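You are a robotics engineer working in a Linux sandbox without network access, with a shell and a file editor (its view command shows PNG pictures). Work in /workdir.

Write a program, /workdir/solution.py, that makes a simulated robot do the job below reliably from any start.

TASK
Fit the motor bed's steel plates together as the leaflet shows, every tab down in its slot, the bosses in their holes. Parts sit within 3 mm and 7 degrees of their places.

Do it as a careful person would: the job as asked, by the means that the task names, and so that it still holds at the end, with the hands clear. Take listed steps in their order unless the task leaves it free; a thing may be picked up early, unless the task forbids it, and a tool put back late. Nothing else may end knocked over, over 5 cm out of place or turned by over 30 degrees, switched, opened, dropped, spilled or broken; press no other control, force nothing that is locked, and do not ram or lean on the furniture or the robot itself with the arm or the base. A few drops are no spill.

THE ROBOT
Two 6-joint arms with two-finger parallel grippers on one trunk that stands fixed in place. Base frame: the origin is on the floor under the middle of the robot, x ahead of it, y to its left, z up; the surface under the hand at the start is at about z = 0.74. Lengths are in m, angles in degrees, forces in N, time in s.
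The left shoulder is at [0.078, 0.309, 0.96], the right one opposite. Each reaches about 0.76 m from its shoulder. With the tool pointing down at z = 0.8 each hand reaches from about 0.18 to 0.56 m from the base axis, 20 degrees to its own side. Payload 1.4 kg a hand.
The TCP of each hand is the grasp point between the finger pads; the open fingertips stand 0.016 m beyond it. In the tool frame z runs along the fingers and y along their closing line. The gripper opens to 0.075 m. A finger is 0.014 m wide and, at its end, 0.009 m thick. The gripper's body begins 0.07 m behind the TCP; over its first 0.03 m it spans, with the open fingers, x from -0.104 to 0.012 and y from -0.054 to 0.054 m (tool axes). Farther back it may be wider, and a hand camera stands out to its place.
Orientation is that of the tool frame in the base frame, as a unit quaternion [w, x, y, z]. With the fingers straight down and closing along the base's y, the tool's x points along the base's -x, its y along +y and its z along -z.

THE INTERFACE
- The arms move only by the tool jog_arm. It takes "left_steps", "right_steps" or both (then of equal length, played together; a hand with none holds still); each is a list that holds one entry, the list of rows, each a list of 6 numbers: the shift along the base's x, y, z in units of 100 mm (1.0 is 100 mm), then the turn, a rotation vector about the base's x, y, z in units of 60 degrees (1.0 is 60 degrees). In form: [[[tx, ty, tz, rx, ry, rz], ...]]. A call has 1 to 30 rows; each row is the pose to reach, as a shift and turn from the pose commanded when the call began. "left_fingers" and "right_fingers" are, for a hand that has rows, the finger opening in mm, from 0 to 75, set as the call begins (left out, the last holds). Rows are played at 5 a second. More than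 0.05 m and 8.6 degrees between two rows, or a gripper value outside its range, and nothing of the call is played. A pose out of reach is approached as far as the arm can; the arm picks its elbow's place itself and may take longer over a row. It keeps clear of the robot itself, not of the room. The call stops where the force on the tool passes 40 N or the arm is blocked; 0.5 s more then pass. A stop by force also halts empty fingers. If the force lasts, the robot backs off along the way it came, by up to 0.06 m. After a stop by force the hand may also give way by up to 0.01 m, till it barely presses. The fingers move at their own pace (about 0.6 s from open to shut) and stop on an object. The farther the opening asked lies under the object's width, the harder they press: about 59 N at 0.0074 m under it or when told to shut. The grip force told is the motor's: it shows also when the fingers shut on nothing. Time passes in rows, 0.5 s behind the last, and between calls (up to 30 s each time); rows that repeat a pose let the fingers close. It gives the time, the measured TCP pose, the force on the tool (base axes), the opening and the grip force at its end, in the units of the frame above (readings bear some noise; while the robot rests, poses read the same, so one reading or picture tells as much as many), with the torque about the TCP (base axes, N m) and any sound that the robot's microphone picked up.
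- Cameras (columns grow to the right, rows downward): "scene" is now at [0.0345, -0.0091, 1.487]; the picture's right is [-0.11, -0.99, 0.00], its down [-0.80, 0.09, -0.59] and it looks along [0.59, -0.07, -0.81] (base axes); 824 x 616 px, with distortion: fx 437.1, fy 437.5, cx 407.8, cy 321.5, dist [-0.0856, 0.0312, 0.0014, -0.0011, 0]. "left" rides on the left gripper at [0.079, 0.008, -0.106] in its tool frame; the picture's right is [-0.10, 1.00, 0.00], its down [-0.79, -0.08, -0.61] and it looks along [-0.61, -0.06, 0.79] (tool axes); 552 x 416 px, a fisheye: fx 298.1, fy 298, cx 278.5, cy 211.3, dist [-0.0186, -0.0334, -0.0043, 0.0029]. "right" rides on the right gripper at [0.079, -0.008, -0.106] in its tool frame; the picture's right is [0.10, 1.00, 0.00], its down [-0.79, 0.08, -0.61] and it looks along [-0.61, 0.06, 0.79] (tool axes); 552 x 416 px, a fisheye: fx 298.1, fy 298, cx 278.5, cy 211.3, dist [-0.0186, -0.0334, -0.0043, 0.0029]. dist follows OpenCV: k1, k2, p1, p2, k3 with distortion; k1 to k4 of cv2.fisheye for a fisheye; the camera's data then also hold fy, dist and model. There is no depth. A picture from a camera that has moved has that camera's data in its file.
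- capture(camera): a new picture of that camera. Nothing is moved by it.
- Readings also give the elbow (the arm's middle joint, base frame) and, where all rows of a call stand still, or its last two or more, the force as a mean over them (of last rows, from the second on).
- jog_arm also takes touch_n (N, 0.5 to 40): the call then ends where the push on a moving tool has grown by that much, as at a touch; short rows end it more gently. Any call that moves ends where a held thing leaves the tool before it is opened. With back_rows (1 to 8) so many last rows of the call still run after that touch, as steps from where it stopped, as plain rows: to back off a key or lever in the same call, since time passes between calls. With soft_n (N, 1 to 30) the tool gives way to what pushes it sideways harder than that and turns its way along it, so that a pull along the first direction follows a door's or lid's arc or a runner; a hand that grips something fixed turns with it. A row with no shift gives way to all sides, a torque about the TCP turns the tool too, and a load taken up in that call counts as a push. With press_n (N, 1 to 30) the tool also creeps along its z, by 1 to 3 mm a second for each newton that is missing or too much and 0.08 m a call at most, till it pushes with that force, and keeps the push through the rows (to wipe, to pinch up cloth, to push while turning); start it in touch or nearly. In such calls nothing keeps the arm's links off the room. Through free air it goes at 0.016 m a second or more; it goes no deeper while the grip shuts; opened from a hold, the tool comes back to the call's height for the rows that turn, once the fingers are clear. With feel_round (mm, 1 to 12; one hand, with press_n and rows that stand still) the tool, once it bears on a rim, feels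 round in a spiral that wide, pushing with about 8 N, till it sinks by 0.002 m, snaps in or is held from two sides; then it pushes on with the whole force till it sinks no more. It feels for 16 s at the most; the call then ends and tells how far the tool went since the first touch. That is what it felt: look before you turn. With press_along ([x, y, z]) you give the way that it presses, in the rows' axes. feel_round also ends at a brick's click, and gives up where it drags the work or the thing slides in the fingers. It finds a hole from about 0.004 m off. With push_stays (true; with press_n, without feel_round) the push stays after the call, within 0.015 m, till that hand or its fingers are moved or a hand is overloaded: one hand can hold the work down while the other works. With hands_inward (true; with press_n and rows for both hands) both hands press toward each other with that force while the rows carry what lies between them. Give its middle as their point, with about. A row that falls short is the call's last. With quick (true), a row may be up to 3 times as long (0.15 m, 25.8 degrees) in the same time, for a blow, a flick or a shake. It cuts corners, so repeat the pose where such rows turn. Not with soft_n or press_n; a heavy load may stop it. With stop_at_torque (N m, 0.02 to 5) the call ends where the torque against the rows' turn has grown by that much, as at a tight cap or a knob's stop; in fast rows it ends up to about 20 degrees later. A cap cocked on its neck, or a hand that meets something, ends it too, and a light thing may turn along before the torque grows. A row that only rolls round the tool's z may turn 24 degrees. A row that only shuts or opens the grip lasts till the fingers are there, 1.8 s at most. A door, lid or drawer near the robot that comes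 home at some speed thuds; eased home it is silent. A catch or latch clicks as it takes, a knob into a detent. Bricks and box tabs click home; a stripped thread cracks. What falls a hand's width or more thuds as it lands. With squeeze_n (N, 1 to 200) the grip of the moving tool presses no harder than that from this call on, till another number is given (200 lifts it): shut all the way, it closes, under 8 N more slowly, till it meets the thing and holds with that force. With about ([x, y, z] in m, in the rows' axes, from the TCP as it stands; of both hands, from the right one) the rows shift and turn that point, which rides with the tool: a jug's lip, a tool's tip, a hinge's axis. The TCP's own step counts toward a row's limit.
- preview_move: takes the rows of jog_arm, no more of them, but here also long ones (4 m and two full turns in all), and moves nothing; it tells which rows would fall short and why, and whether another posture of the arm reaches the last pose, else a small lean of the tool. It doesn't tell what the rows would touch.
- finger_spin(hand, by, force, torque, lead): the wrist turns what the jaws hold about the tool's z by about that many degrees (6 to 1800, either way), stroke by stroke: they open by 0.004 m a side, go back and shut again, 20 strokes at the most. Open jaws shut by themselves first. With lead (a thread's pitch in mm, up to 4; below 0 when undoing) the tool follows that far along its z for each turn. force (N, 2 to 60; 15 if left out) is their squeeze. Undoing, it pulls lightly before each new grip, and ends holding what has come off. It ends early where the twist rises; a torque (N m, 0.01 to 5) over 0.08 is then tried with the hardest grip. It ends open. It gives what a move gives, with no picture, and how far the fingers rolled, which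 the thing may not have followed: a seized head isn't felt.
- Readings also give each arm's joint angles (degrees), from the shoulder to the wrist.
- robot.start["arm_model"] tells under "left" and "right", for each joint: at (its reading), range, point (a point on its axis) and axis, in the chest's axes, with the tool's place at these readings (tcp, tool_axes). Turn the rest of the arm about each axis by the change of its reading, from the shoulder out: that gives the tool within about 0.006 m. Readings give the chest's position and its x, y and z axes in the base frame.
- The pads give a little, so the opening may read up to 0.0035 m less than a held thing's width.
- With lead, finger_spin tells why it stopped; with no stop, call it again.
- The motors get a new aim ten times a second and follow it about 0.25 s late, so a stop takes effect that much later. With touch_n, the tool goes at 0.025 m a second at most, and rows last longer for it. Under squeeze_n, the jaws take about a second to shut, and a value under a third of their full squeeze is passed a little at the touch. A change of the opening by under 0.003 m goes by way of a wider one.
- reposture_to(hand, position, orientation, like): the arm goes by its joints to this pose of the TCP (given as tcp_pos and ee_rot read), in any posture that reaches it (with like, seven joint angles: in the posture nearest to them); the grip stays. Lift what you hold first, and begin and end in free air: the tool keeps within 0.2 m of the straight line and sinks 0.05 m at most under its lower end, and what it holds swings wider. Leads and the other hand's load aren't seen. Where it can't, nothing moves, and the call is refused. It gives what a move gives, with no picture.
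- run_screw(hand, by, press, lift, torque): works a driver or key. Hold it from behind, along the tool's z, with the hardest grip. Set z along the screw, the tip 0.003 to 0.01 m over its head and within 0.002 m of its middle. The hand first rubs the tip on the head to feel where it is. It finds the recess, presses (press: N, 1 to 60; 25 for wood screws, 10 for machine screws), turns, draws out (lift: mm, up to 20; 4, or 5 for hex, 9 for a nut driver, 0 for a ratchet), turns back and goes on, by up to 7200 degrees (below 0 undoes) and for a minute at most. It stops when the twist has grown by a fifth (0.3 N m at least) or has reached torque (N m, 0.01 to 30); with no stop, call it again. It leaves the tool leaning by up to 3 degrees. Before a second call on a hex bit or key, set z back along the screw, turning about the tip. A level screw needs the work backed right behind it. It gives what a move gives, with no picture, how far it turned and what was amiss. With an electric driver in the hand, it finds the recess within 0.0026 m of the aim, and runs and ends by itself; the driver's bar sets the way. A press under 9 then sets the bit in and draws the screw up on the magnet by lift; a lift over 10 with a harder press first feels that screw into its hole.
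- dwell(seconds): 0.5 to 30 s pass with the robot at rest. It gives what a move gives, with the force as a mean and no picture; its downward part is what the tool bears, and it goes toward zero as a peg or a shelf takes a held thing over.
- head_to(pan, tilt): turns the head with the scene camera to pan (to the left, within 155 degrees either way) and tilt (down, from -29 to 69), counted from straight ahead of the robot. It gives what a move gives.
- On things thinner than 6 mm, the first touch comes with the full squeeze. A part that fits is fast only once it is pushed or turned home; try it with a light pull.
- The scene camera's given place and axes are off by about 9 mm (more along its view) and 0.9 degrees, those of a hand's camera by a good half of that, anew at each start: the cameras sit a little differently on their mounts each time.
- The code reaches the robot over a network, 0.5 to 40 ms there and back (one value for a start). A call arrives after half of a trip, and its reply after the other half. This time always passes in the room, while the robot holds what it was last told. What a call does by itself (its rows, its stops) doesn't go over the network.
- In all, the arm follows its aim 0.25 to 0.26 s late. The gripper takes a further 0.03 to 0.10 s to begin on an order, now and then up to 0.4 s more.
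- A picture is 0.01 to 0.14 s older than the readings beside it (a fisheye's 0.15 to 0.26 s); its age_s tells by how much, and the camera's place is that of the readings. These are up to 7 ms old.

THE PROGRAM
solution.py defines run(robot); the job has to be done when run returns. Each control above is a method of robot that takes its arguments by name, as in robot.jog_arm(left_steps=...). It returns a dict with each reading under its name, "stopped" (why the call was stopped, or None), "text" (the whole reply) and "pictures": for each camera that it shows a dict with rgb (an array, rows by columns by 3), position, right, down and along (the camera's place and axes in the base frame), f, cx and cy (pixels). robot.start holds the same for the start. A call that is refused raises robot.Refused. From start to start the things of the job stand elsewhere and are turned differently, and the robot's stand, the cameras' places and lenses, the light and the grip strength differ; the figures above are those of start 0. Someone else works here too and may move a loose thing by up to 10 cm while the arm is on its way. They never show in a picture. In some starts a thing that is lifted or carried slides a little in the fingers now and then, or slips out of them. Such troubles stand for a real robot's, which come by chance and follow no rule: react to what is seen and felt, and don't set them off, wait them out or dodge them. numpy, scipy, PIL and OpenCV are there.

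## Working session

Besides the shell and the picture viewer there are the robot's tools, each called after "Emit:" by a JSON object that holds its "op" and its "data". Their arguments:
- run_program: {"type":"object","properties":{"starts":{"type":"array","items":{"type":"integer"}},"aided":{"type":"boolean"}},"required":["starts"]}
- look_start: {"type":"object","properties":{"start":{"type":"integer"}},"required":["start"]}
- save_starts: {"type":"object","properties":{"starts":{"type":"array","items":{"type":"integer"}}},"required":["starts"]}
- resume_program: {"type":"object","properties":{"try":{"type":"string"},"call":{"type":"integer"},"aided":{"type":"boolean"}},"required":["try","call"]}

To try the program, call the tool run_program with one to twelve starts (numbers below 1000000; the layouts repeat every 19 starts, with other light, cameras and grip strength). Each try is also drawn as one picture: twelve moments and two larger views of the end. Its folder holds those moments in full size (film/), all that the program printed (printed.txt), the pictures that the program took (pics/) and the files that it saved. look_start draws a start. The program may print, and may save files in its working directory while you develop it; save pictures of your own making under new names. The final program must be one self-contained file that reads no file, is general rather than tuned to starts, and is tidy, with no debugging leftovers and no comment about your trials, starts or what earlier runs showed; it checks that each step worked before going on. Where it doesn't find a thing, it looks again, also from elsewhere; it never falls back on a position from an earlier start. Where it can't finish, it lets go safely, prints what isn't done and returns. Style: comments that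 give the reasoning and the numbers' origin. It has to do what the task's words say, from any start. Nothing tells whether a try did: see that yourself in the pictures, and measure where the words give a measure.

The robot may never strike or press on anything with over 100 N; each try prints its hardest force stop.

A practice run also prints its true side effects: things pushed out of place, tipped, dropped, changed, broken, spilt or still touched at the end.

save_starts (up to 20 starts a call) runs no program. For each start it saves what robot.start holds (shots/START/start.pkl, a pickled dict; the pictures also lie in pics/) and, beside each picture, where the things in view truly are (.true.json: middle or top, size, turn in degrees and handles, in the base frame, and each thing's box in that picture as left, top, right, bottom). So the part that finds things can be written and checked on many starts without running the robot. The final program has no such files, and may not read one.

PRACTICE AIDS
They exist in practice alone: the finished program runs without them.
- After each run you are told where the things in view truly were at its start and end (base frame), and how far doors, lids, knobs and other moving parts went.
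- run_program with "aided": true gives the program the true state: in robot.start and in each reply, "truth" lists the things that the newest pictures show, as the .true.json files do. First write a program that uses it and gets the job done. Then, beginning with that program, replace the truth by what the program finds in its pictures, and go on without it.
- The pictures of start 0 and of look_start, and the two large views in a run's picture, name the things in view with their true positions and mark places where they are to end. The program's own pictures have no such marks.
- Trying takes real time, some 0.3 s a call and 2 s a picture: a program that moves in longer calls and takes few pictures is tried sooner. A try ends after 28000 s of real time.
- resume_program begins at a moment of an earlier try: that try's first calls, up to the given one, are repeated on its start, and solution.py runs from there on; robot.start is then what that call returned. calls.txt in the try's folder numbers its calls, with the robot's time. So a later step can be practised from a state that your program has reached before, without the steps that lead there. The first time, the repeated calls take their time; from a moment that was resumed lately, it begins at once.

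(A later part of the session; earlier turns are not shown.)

View /workdir/v/m0.png

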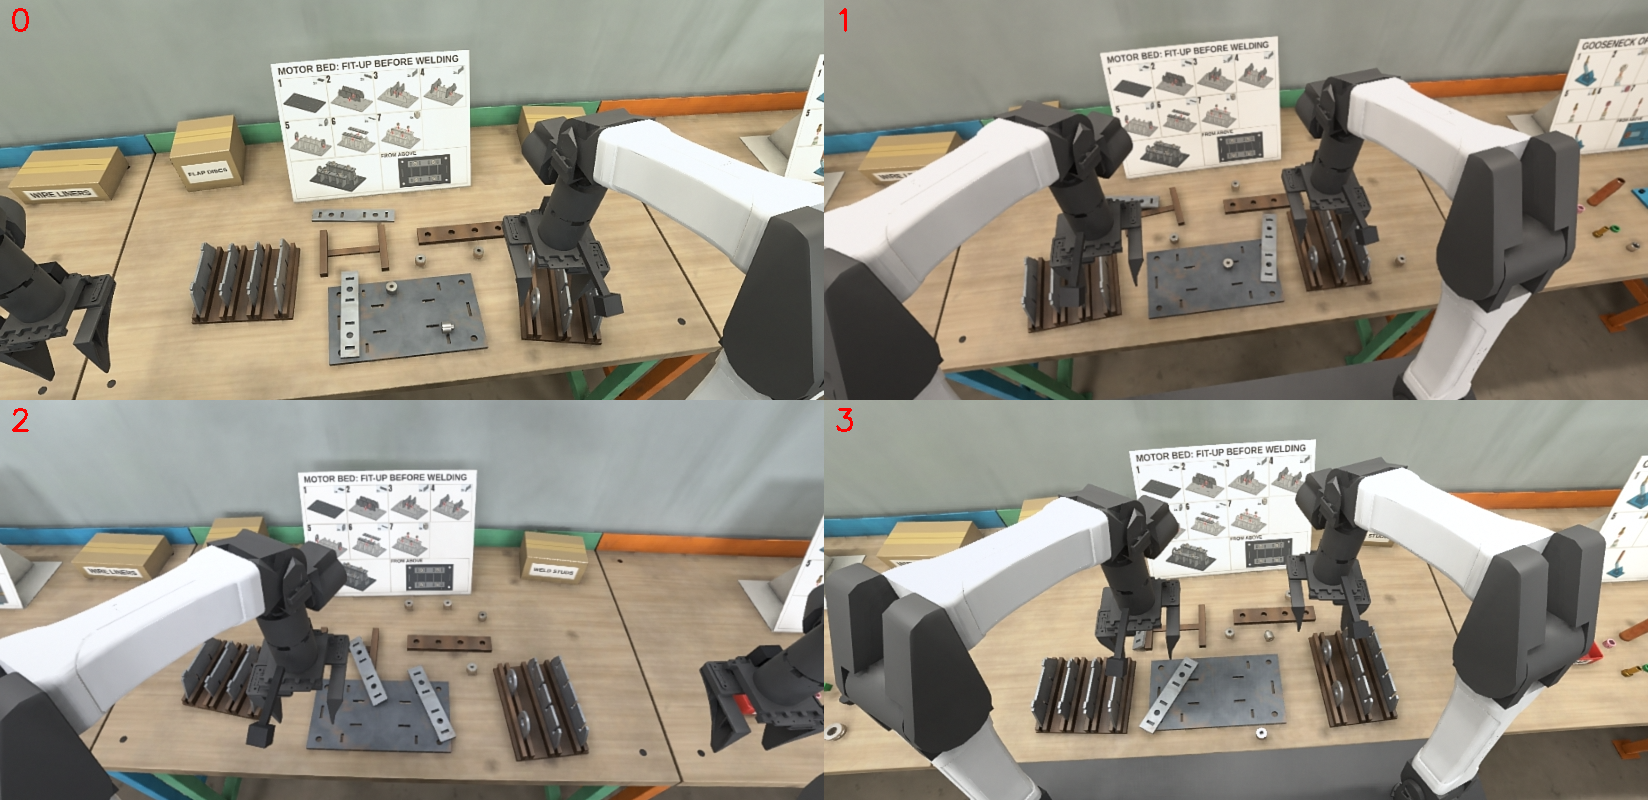

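View /workdir/v/m1.png

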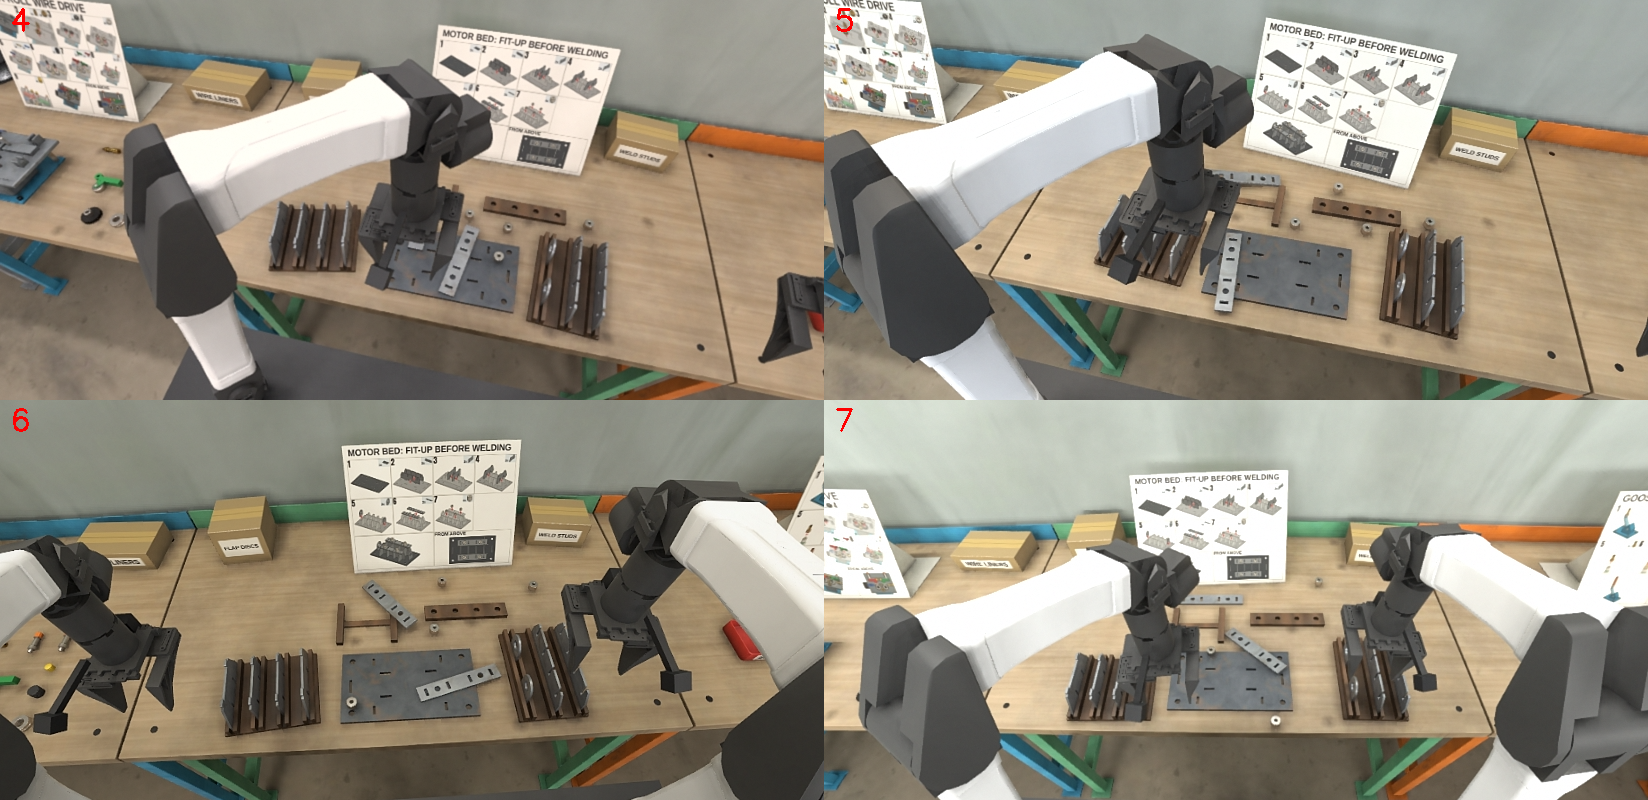

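View /workdir/v/m2.png

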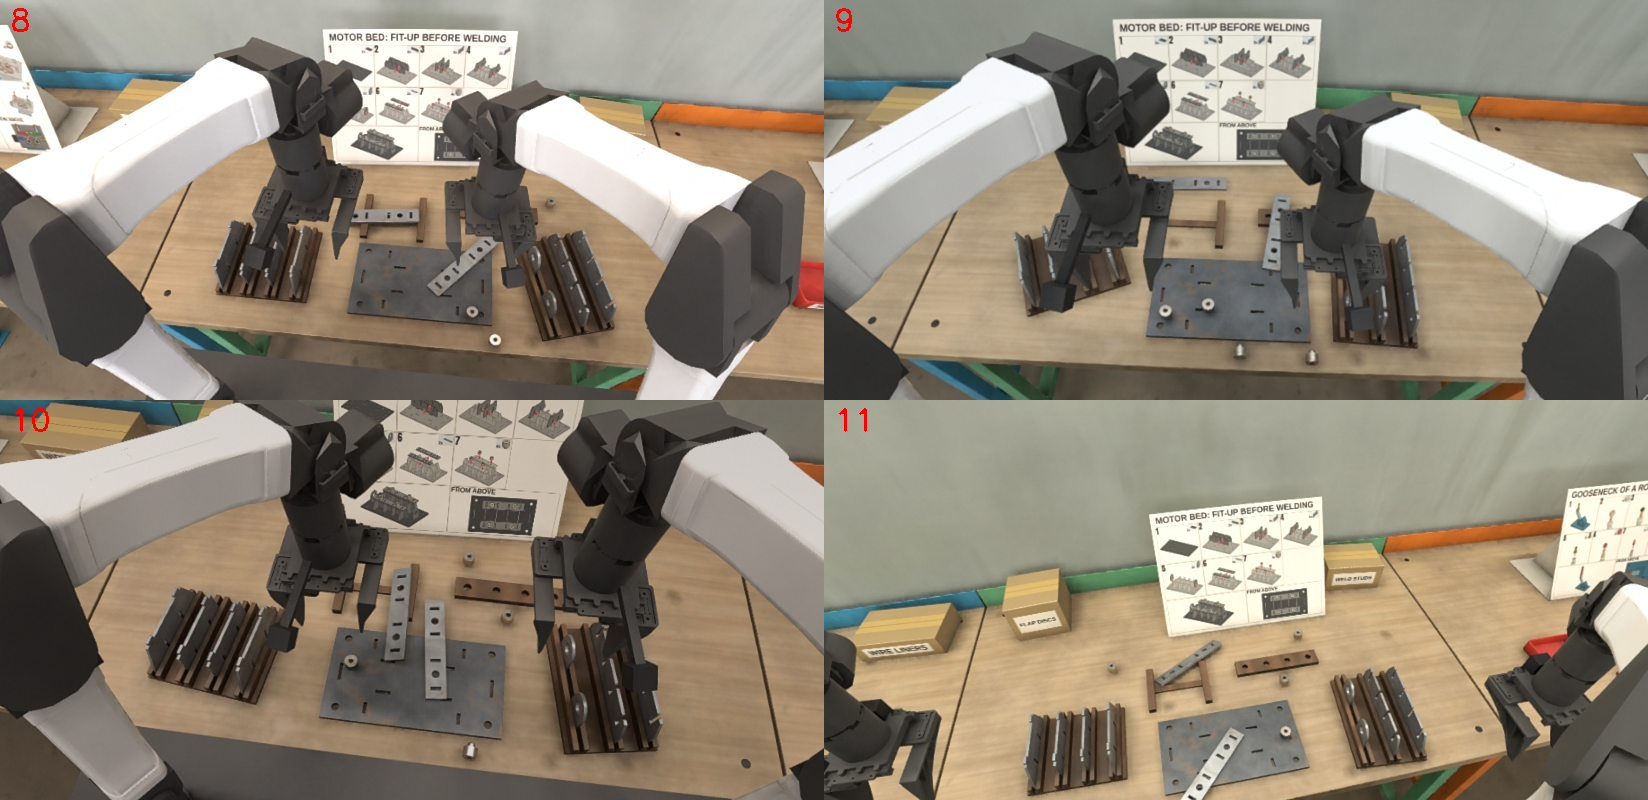

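View /workdir/v/m3.png

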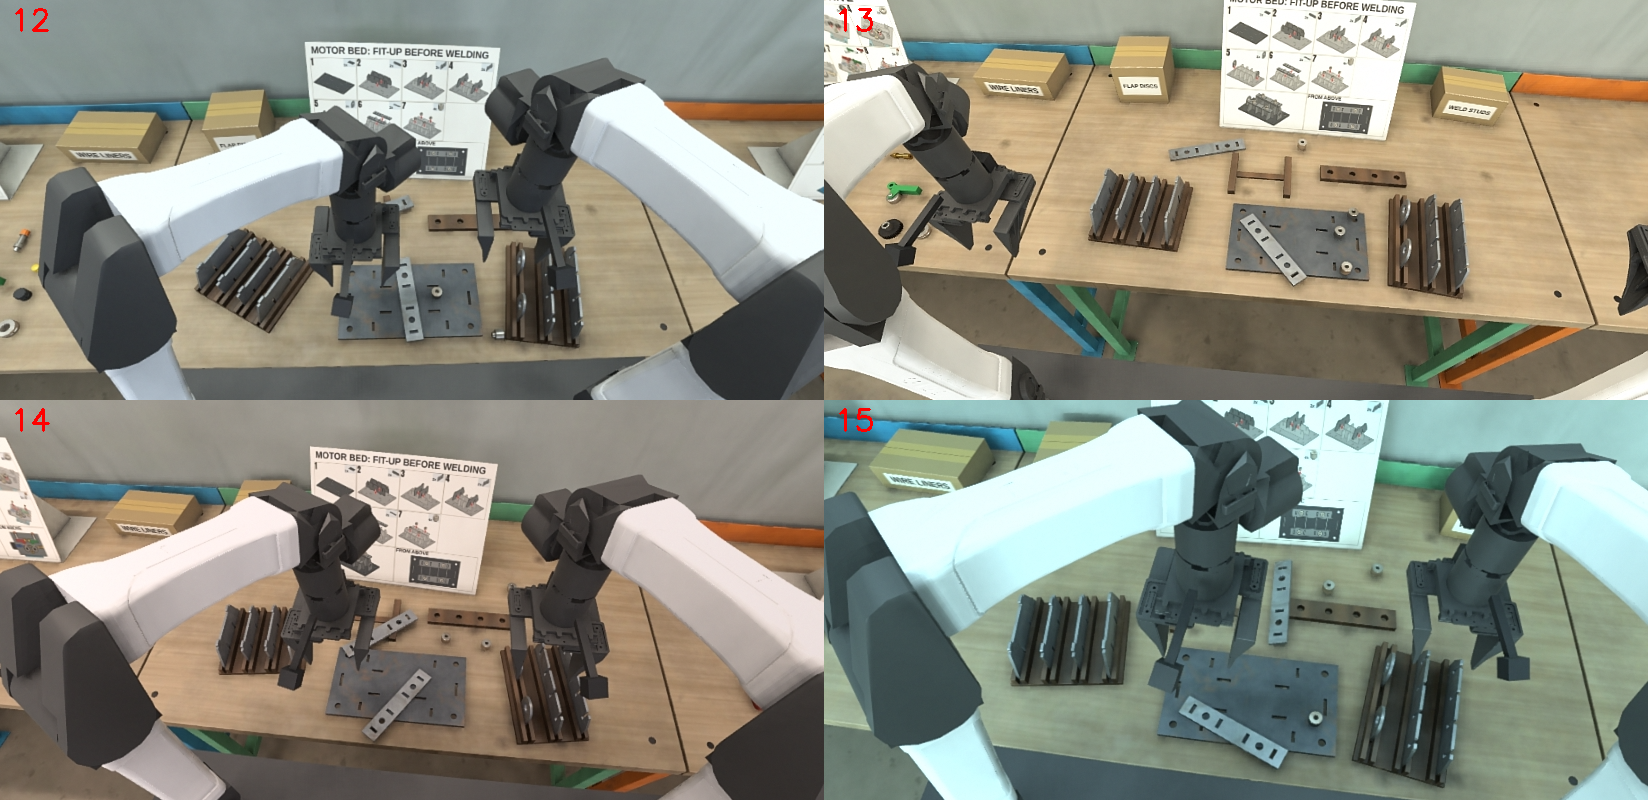

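View /workdir/v/m4.png

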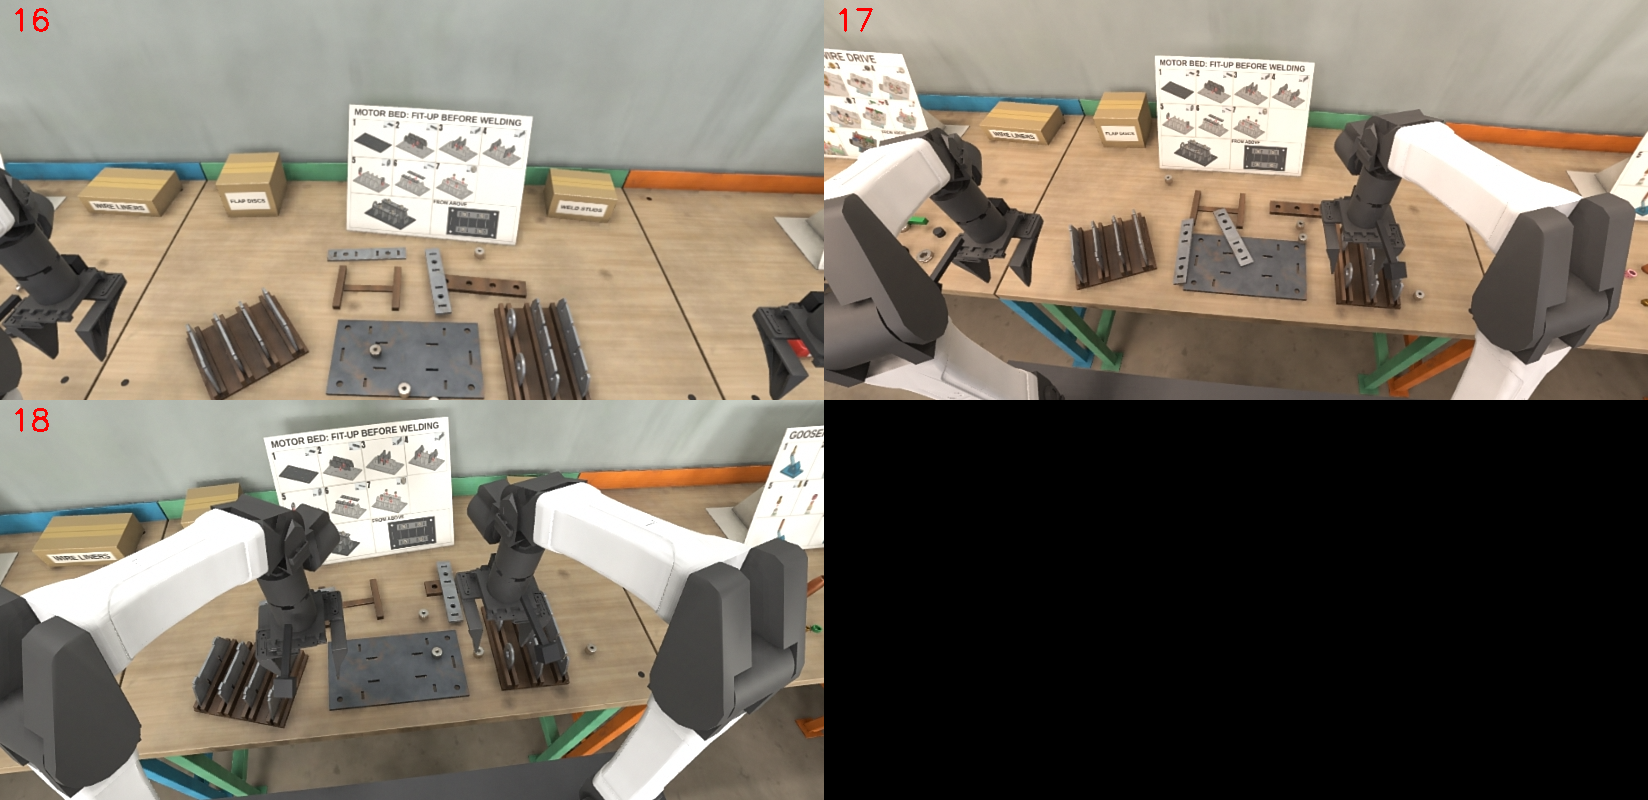

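```bash
cd /workdir; python3 -c "
import json
for s in range(13,19):
    T={}
    for c in ['scene','left','right']:
        d=json.load(open(f'shots/{s}/pics/000_{c}.true.json'))
        for t in d['things']: T[(t['name'],tuple(t['centre']))]=t
    print('---',s)
    for k in sorted(T):
        t=T[k]
        if t['name'] in ('top rail','round boss','sole plate','long plate stand') or 'rib' not in t['name'] and 'eye' not in t['name']: print('  ',t['name'],t['centre'],t['yaw'],t['tilt'], t['size'] if 'stand' in t['name'] else '')
"; ls runs runs/*; python3 -c "import torch" ; python3 -c "import numba"; python3 -c "import mujoco"; pip list 2>/dev/null; which gcc g++ cc; python3 --version
```

```text
--- 13
   long plate stand [0.488, -0.354, 0.753] -96.0 0 [0.15, 0.22, 0.026]
   round boss [0.407, -0.179, 0.759] -178.0 0 
   round boss [0.491, -0.169, 0.759] 64.0 0 
   round boss [0.542, -0.2, 0.759] 94.0 0 
   round boss [0.746, -0.091, 0.751] 13.0 0 
   short plate stand [0.515, 0.258, 0.753] -93.0 0 [0.196, 0.17, 0.026]
   top rail [0.446, -0.031, 0.751] -141.0 0 
   top rail [0.717, 0.139, 0.743] -73.0 0 
--- 14
   long plate stand [0.385, -0.247, 0.753] -82.0 0 [0.15, 0.22, 0.026]
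   round boss [0.49, -0.123, 0.751] -106.0 0 
   round boss [0.5, -0.031, 0.751] 154.0 0 
   round boss [0.587, 0.292, 0.751] -133.0 0 
   round boss [0.667, -0.189, 0.751] 28.0 0 
   sole plate [0.375, 0.065, 0.744] -90.0 0 
   top rail [0.328, 0.061, 0.751] -34.0 0 
   top rail [0.498, 0.12, 0.756] 128.0 3 
--- 15
   long plate stand [0.335, -0.252, 0.753] -101.0 0 [0.15, 0.22, 0.026]
   round boss [0.296, -0.092, 0.759] -176.0 0 
   round boss [0.567, -0.107, 0.751] 134.0 0 
   round boss [0.589, 0.044, 0.751] 165.0 0 
   round boss [0.622, -0.2, 0.751] 123.0 0 
   sole plate [0.325, 0.015, 0.744] -90.0 0 
   top rail [0.262, 0.039, 0.751] 67.0 0 
   top rail [0.528, -0.019, 0.75] -179.0 22 
--- 16
   long plate stand [0.488, -0.247, 0.753] -88.0 0 [0.15, 0.22, 0.026]
   round boss [0.375, -0.037, 0.751] 96.0 0 
   round boss [0.397, 0.016, 0.759] 43.0 0 
   round boss [0.475, 0.074, 0.759] 97.0 0 
   round boss [0.75, -0.148, 0.751] -100.0 0 
   short plate stand [0.491, 0.337, 0.753] -53.0 0 [0.196, 0.17, 0.026]
   top rail [0.666, -0.048, 0.755] -173.0 0 
   top rail [0.748, 0.118, 0.743] -86.0 0 
--- 17
   long plate stand [0.5, -0.275, 0.753] -90.0 0 [0.15, 0.22, 0.026]
   round boss [0.423, -0.394, 0.751] -4.0 0 
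   round boss [0.556, -0.12, 0.759] 85.0 0 
   round boss [0.604, -0.116, 0.751] 53.0 0 
   round boss [0.737, 0.259, 0.751] 85.0 0 
   short plate stand [0.486, 0.356, 0.753] -67.0 0 [0.196, 0.17, 0.026]
   top rail [0.499, 0.174, 0.753] -177.0 18 
   top rail [0.554, 0.058, 0.751] -152.0 0 
--- 18
   long plate stand [0.456, -0.327, 0.753] -90.0 0 [0.15, 0.22, 0.026]
   round boss [0.418, -0.472, 0.751] -108.0 0 
   round boss [0.437, -0.217, 0.751] 137.0 0 
   round boss [0.441, -0.125, 0.759] 13.0 0 
   round boss [0.552, -0.112, 0.751] 31.0 0 
   sole plate [0.425, -0.035, 0.744] -90.0 0 
   top rail [0.617, -0.184, 0.755] 0.0 0 
   top rail [0.63, 0.18, 0.752] -87.0 6 
runs:
002_start1

runs/002_start1:
pics
Python 3.13.15Traceback (most recent call last):
  File "<string>", line 1, in <module>
    import torch
ModuleNotFoundError: No module named 'torch'
Traceback (most recent call last):
  File "<string>", line 1, in <module>
    import numba
ModuleNotFoundError: No module named 'numba'
which: no gcc in (/usr/local/sbin:/usr/local/bin:/usr/sbin:/usr/bin:/sbin:/bin)
which: no g++ in (/usr/local/sbin:/usr/local/bin:/usr/sbin:/usr/bin:/sbin:/bin)
which: no cc in (/usr/local/sbin:/usr/local/bin:/usr/sbin:/usr/bin:/sbin:/bin)
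```

```bash
cd /workdir
cat > xbase.py <<'EOF'
import numpy as np, pickle, time, cv2
from scipy.spatial.transform import Rotation as Rot
def quat(q): return Rot.from_quat([q[1],q[2],q[3],q[0]]).as_matrix()
def rv(v): return Rot.from_rotvec(v).as_matrix()
def logR(R): return Rot.from_matrix(R).as_rotvec()
DOWN=np.diag([-1.,1,-1])
def tool(yaw=0,pitch=0,roll=0):
    return rv([0,0,np.radians(yaw)])@rv([0,np.radians(pitch),0])@rv([np.radians(roll),0,0])@DOWN
class X:
    def __init__(s,robot):
        s.r=robot; s.last=robot.start; s.log=[]; s.n=0
        s.cmd={h:s.pose(h) for h in('left','right')}
    def pose(s,h): return np.array(s.last[h+'_tcp_pos']),quat(s.last[h+'_ee_rot'])
    def rec(s,name,kw,r):
        s.log.append((name,kw,r))
        if 'left_tcp_pos' in r: s.last=r
        return r
    def call(s,name,**kw): return s.rec(name,kw,getattr(s.r,name)(**kw))
    def move(s,h,p,R=None,fingers=None,step=0.035,astep=7,hold=0,**kw):
        p0,R0=s.cmd[h]; p=np.array(p,float)
        if R is None:R=R0
        d=p-p0; w=np.degrees(logR(R@R0.T))
        n=int(max(1,np.ceil(np.linalg.norm(d)/step),np.ceil(np.linalg.norm(w)/astep)))
        n=min(n,30-hold)
        rows=[[*(d*k/n*10),*(w*k/n/60)] for k in list(range(1,n+1))+[n]*hold]
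        a={h+'_steps':[[[float(x) for x in r] for r in rows]]}
        if fingers is not None:a[h+'_fingers']=fingers
        r=s.call('jog_arm',**a,**kw); s.cmd[h]=(p,R)
        q,Q=s.pose(h)
        print(h,'cmd',np.round(p,4),'err',np.round((q-p)*1000,1),np.round(np.degrees(logR(Q@R.T)),2),'F',r[h+'_ft_force'],'w',r[h+'_gripper_width'],'t',r['time'],r['stopped'])
        return r
    def cap(s,c): return s.call('capture',camera=c)
    def save(s): pickle.dump(s.log,open('log.pkl','wb'))
EOF
cat > e1.py <<'EOF'
def run(robot):
    x=X(robot)
    try:
        r=x.move('right',[0.32,-0.2,0.95],tool(0))
        print(r['text']); print(r.keys(), r['pictures'].keys())
        r=x.cap('right'); print(r['text']); print(r.keys())
        # sole plate, camera looking straight down
        for p,R in [([0.40,-0.035,0.86],tool(0)),([0.40,-0.035,0.86],tool(0,30)),([0.38,-0.1,0.82],tool(0,30)),([0.425,-0.06,0.83],tool(90)),([0.425,-0.1,0.83],tool(90,20))]:
            x.move('right',p,R); x.cap('right')
        x.move('right',[0.42,-0.2,0.9],tool(0))
        # long stand from the side
        for p,R in [([0.445,-0.27,0.87],tool(-70)),([0.445,-0.36,0.86],tool(-70)),([0.43,-0.34,0.86],tool(-11)),([0.43,-0.42,0.86],tool(60))]:
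            x.move('right',p,R); x.cap('right')
        x.move('right',[0.3,-0.4,0.95],tool(0))
        x.move('left',[0.45,0.3,0.92],tool(0))
        for p,R in [([0.5,0.27,0.87],tool(0)),([0.535,0.37,0.86],tool(-90)),([0.535,0.3,0.86],tool(-90)),([0.535,0.18,0.86],tool(70)),([0.5,0.05,0.84],tool(0)),([0.44,0.068,0.80],tool(0))]:
            x.move('left',p,R); x.cap('left')
        x.move('left',[0.3,0.4,0.95],tool(0))
        x.call('head_to',pan=0,tilt=55); x.cap('scene')
        r=x.call('preview_move',left_steps=[[[5,-2,-1.8,0,0,0]]]); print(r)
    finally:
        x.save()
EOF
cat xbase.py e1.py > solution.py
```

```text
(no output)
```

Emit:
{"op": "run_program", "data": {"starts": [0], "aided": true}}

```text
start 0: the program ran to its end; ended at 43 s after 39 calls; force stops 0; side effects: none; picture: runs/003_start0/film.png
truly, at the start (base frame, m): square middle rib middle [0.537, 0.297, 0.779], turned -3.0 degrees; long rib middle [0.445, -0.342, 0.78], turned -11.0 degrees; sloped end rib middle [0.54, 0.349, 0.783], turned -3.0 degrees; lifting eye middle [0.407, -0.278, 0.78], turned -11.0 degrees; top rail middle [0.443, 0.068, 0.751], turned -2.0 degrees; square middle rib middle [0.534, 0.245, 0.779], turned -3.0 degrees; long rib middle [0.434, -0.396, 0.78], turned -11.0 degrees; sloped end rib middle [0.531, 0.193, 0.783], turned -3.0 degrees; lifting eye middle [0.505, -0.298, 0.78], turned -11.0 degrees; top rail middle [0.696, 0.051, 0.743], turned 83.0 degrees; round boss middle [0.386, -0.111, 0.758], turned 179.0 degrees; round boss middle [0.48, -0.016, 0.759], turned 86.0 degrees; round boss middle [0.546, -0.082, 0.751], turned 134.0 degrees; round boss middle [0.552, -0.205, 0.751], turned 1.0 degrees; long plate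 stand middle [0.445, -0.342, 0.753], turned -101.0 degrees; sole plate middle [0.425, -0.035, 0.744], turned -90.0 degrees
truly, at the end (base frame, m): square middle rib middle [0.54, 0.294, 0.779], turned -3.0 degrees; long rib middle [0.445, -0.342, 0.78], turned -11.0 degrees; sloped end rib middle [0.54, 0.349, 0.783], turned -3.0 degrees; lifting eye middle [0.407, -0.278, 0.78], turned -11.0 degrees; top rail middle [0.443, 0.068, 0.751], turned -2.0 degrees; square middle rib middle [0.534, 0.245, 0.779], turned -3.0 degrees; long rib middle [0.434, -0.396, 0.78], turned -11.0 degrees; sloped end rib middle [0.531, 0.196, 0.783], turned -3.0 degrees; lifting eye middle [0.505, -0.298, 0.78], turned -11.0 degrees; top rail middle [0.696, 0.051, 0.743], turned 83.0 degrees; round boss middle [0.386, -0.111, 0.758], turned 179.0 degrees; round boss middle [0.48, -0.016, 0.759], turned 86.0 degrees; round boss middle [0.546, -0.082, 0.751], turned 134.0 degrees; round boss middle [0.552, -0.205, 0.751], turned 1.0 degrees; long plate stand middle [0.445, -0.342, 0.753], turned -101.0 degrees; short plate stand middle [0.536, 0.271, 0.753], turned -93.0 degrees
', 'left hand would fall short': 'row 1 (row 1: joint 4 at its end (1 is at the shoulder); short by 0.255 m and 0.0 degrees; no clear posture reaches the last pose from here)', 'truth': [{'name': 'square middle rib', 'centre': [0.54, 0.294, 0.779], 'size': [0.124, 0.005, 0.062], 'yaw': -3.0, 'tilt': 8, 'foot_top_z': [0.748, 0.81]}, {'name': 'long rib', 'centre': [0.445, -0.342, 0.78], 'size': [0.2, 0.005, 0.063], 'yaw': -11.0, 'tilt': 0, 'foot_top_z': [0.748, 0.811]}, {'name': 'sloped end rib', 'centre': [0.54, 0.349, 0.783], 'size': [0.156, 0.005, 0.07], 'yaw': -3.0, 'tilt': 0, 'foot_top_z': [0.748, 0.818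]}, {'name': 'lifting eye', 'centre': [0.407, -0.278, 0.78], 'size': [0.048, 0.005, 0.063], 'yaw': -11.0, 'tilt': 0, 'foot_top_z': [0.748, 0.811]}, {'name': 'top rail', 'centre': [0.443, 0.068, 0.751], 'size': [0.186, 0.034, 0.007], 'yaw': -2.0, 'tilt': 0, 'foot_top_z': [0.748, 0.755]}, {'name': 'square middle rib', 'centre': [0.534, 0.245, 0.779], 'size': [0.124, 0.005, 0.062], 'yaw': -3.0, 'tilt': 0, 'foot_top_z': [0.748, 0.81]}, {'name': 'long rib', 'centre': [0.434, -0.396, 0.78], 'size': [0.2, 0.005, 0.063], 'yaw': -11.0, 'tilt': 0, 'foot_top_z': [0.748, 0.811]}, {'name': 'sloped end rib', 'centre': [0.531, 0.196, 0.783], 'size': [0.156, 0.005, 0.07], 'yaw': -3.0, 'tilt': 8, 'foot_top_z': [0.748, 0.818]}, {'name': 'lifting eye', 'centre': [0.505, -0.298, 0.78], 'size': [0.048, 0.005, 0.063], 'yaw': -11.0, 'tilt': 0, 'foot_top_z': [0.748, 0.811]}, {'name': 'top rail', 'centre': [0.696, 0.051, 0.743], 'size': [0.186, 0.034, 0.007], 'yaw': 83.0, 'tilt': 0, 'foot_top_z': [0.74, 0.747]}, {'name': 'round boss', 'centre': [0.386, -0.111, 0.758], 'size': [0.022, 0.021, 0.023], 'yaw': 179.0, 'tilt': 90, 'foot_top_z': [0.744, 0.773]}, {'name': 'round boss', 'centre': [0.48, -0.016, 0.759], 'size': [0.022, 0.021, 0.023], 'yaw': 86.0, 'tilt': 0, 'foot_top_z': [0.748, 0.771]}, {'name': 'round boss', 'centre': [0.546, -0.082, 0.751], 'size': [0.022, 0.021, 0.023], 'yaw': 134.0, 'tilt': 0, 'foot_top_z': [0.74, 0.763]}, {'name': 'round boss', 'centre': [0.552, -0.205, 0.751], 'size': [0.022, 0.021, 0.023], 'yaw': 1.0, 'tilt': 0, 'foot_top_z': [0.74, 0.763]}, {'name': 'long plate stand', 'centre': [0.445, -0.342, 0.753], 'size': [0.15, 0.22, 0.026], 'yaw': -101.0, 'tilt': 0, 'foot_top_z': [0.74, 0.766]}, {'name': 'short plate stand', 'centre': [0.536, 0.271, 0.753], 'size': [0.196,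 0.17, 0.026], 'yaw': -93.0, 'tilt': 0, 'foot_top_z': [0.74, 0.766]}], 'pictures': {}}
```

```bash
cd /workdir; ls runs/003_start0 runs/003_start0/pics | head -70; cut -c1-400 runs/003_start0/printed.txt | head -80; cat runs/003_start0/calls.txt | cut -c1-200 | head
```

```text
runs/003_start0:
calls.txt
film
film.png
log.pkl
pics
printed.txt
solution.py

runs/003_start0/pics:
000_left.json
000_left.png
000_right.json
000_right.png
000_scene.json
000_scene.png
002_right.json
002_right.png
004_right.json
004_right.png
006_right.json
006_right.png
009_right.json
009_right.png
011_right.json
011_right.png
013_right.json
013_right.png
017_right.json
017_right.png
019_right.json
019_right.png
022_right.json
022_right.png
024_right.json
024_right.png
029_left.json
029_left.png
032_left.json
032_left.png
034_left.json
034_left.png
036_left.json
036_left.png
039_left.json
039_left.png
041_left.json
041_left.png
045_scene.json
045_scene.png
right cmd [ 0.32 -0.2   0.95] err [-4.5 -3.3  0.3] [0.11 0.23 0.11] F [-2.1, -1.0, 0.2] w 0.075 t 1.3 None
time: 1.3
left_tcp_pos: [0.282, 0.43, 0.9533]
left_ee_rot: [-0.004, 0.0, 1.0, 0.004]
left_ft_force: [-0.1, 0.4, 0.1]
left_moment: [0.0, -0.04, 0.01]
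left_gripper_width: 0.0749
left_grip_force: 0.0
left_joint angles: [-25.7, 5.8, 0.0, 104.7, 69.8, 90.6, -25.7]
left_elbow: [0.1057, 0.319, 1.2219]
right_tcp_pos: [0.3155, -0.2033, 0.9503]
right_ee_rot: [-0.002, -0.001, 1.0, 0.001]
right_ft_force: [-2.1, -1.0, 0.2]
right_moment: [0.01, 0.02, 0.04]
right_gripper_width: 0.075
right_grip_force: 0.1
right_joint angles: [17.8, 9.9, 0.0, 100.6, 69.7, 89.8, 17.7]
right_elbow: [0.1245, -0.2804, 1.2204]
right joints allow a turn about the tool's z of: [100.0, -140.0]
chest position: [-0.0001, 0.0001, 0.9599]
chest axes: [[1.0, 0.0, 0.0], [0.0, 1.0, 0.0], [0.0, 0.0, 1.0]]
head pan, tilt: [-6.5, 53.7]
dict_keys(['stopped', 'text', 'time', 'left_tcp_pos', 'left_ee_rot', 'left_ft_force', 'left_moment', 'left_gripper_width', 'left_grip_force', 'left_joint angles', 'left_elbow', 'right_tcp_pos', 'right_ee_rot', 'right_ft_force', 'right_moment', 'right_gripper_width', 'right_grip_force', 'right_joint angles', 'right_elbow', "right joints allow a turn about the tool's z of", 'chest position', 'chest 
taken
dict_keys(['stopped', 'text', 'taken', 'truth', 'pictures'])
right cmd [ 0.4   -0.035  0.86 ] err [ 0.  -1.7  2.6] [ 0.46 -0.46  0.11] F [-4.1, -3.2, -0.8] w 0.075 t 3.1 None
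right cmd [ 0.4   -0.035  0.86 ] err [-1.5  1.6  2. ] [  0.22 -18.41  -0.06] F [-6.8, -2.9, -1.1] w 0.075 t 4.4 None
right cmd [ 0.38 -0.1   0.82] err [-4.   2.7 -3.6] [  0.16 -17.03  -0.28] F [4.1, 3.3, -0.6] w 0.075 t 5.5 None
right cmd [ 0.425 -0.06   0.83 ] err [-1.4 -2.9 -5.2] [17.17  0.57 -0.81] F [3.6, 2.1, -0.7] w 0.075 t 8.9 None
right cmd [ 0.425 -0.1    0.83 ] err [-0.9 -0.8  1.5] [ 1.846e+01  8.000e-02 -1.000e-02] F [-1.3, -1.0, -0.3] w 0.075 t 10.1 None
right cmd [ 0.42 -0.2   0.9 ] err [-2.8  2.1 -4.2] [  0.11 -17.13   0.92] F [2.4, 1.3, 0.2] w 0.075 t 13.5 None
right cmd [ 0.445 -0.27   0.87 ] err [-2.1  2.3  0.9] [-16.42  -6.61   0.68] F [-3.8, -1.4, -0.7] w 0.075 t 16.2 None
right cmd [ 0.445 -0.36   0.86 ] err [0.8 1.  5.3] [-17.21  -6.92  -0.12] F [0.1, -0.5, 0.4] w 0.075 t 17.4 None
right cmd [ 0.43 -0.34  0.86] err [-1.2 -3.  -4.2] [ -3.57 -16.64  -0.83] F [1.7, 0.6, 0.7] w 0.075 t 19.8 None
right cmd [ 0.43 -0.42  0.86] err [-1.4  1.5 -0.4] [15.24 -9.14 -0.12] F [-3.4, 1.1, -0.9] w 0.075 t 22.7 None
right cmd [ 0.3  -0.4   0.95] err [ 2.1 -0.2  1.3] [  0.23 -18.19   0.69] F [1.7, 0.3, -0.6] w 0.075 t 25.1 None
left cmd [0.45 0.3  0.92] err [-1.2  3.6  0.5] [ 0.23 -0.34 -0.11] F [-5.3, 0.1, -2.1] w 0.0749 t 27.0 None
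left cmd [0.5  0.27 0.87] err [-2.9  4.1  0.5] [ 0.11  0.   -0.11] F [-6.1, 0.3, -1.9] w 0.0749 t 28.1 None
left cmd [0.535 0.37  0.86 ] err [-1.8 -1.4 -5.8] [0.16 0.81 0.16] F [6.5, 0.2, 0.0] w 0.0749 t 31.3 None
left cmd [0.535 0.3   0.86 ] err [-3.3  3.7 -7.1] [ 0.24  1.05 -0.08] F [-2.0, -0.5, -0.4] w 0.0749 t 32.3 None
left cmd [0.535 0.18  0.86 ] err [71.  66.5 16.7] [ 14.48 -15.92 -96.57] F [-10.6, 1.4, -0.3] w 0.0748 t 34.9 None
left cmd [0.5  0.05 0.84] err [-2.  75.4 -5.5] [ -0.39   0.78 -96.89] F [6.1, -2.7, 1.2] w 0.0749 t 37.7 None
left cmd [0.44  0.068 0.8  ] err [ 0.1 74.7 -3.1] [ -0.13  -0.   -97.54] F [3.9, -1.7, -0.2] w 0.0749 t 38.9 None
left cmd [0.3  0.4  0.95] err [ 11.   35.7 -24.7] [ -1.04   0.78 -97.05] F [-0.4, -0.9, -1.4] w 0.0749 t 41.7 None
{'stopped': None, 'text': 'left hand would fall short: row 1 (row 1: joint 4 at its end (1 is at the shoulder); short by 0.255 m and 0.0 degrees; no clear posture reaches the last pose from here)', 'left hand would fall short': 'row 1 (row 1: joint 4 at its end (1 is at the shoulder); short by 0.255 m and 0.0 degrees; no clear posture reaches the last pose from here)', 'truth': [{'name': 'square m
1 1.3 s jog_arm
2 1.3 s capture
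3 3.1 s jog_arm
4 3.1 s capture
5 4.4 s jog_arm
6 4.4 s capture
7 5.5 s jog_arm
8 5.6 s capture
9 8.9 s jog_arm
10 9.0 s capture
```

```bash
cd /workdir; cat > mont.py <<'EOF'
import sys,cv2,numpy as np,glob,os
def mont(files,out,cols=3,scale=1.0):
    ims=[]
    for f in files:
        im=cv2.imread(f) if isinstance(f,str) else f
        im=cv2.resize(im,None,fx=scale,fy=scale,interpolation=cv2.INTER_CUBIC if scale>1 else cv2.INTER_AREA)
        if isinstance(f,str): cv2.putText(im,os.path.basename(f)[:-4],(5,15),0,0.5,(0,255,255),1)
        ims.append(im)
    H=max(i.shape[0] for i in ims);W=max(i.shape[1] for i in ims)
    ims=[cv2.copyMakeBorder(i,0,H-i.shape[0],0,W-i.shape[1],0) for i in ims]
    while len(ims)%cols: ims.append(ims[0]*0)
    cv2.imwrite(out,np.vstack([np.hstack(ims[i:i+cols]) for i in range(0,len(ims),cols)]))
if __name__=='__main__':
    mont(sys.argv[4:],sys.argv[1],int(sys.argv[2]),float(sys.argv[3]))
EOF
P=runs/003_start0/pics; python3 mont.py v/a.png 3 1 $P/{004,009,011,013,017,019,022,024}_right.png $P/{029,032,034,036}_left.png
```

```text
(no output)
```

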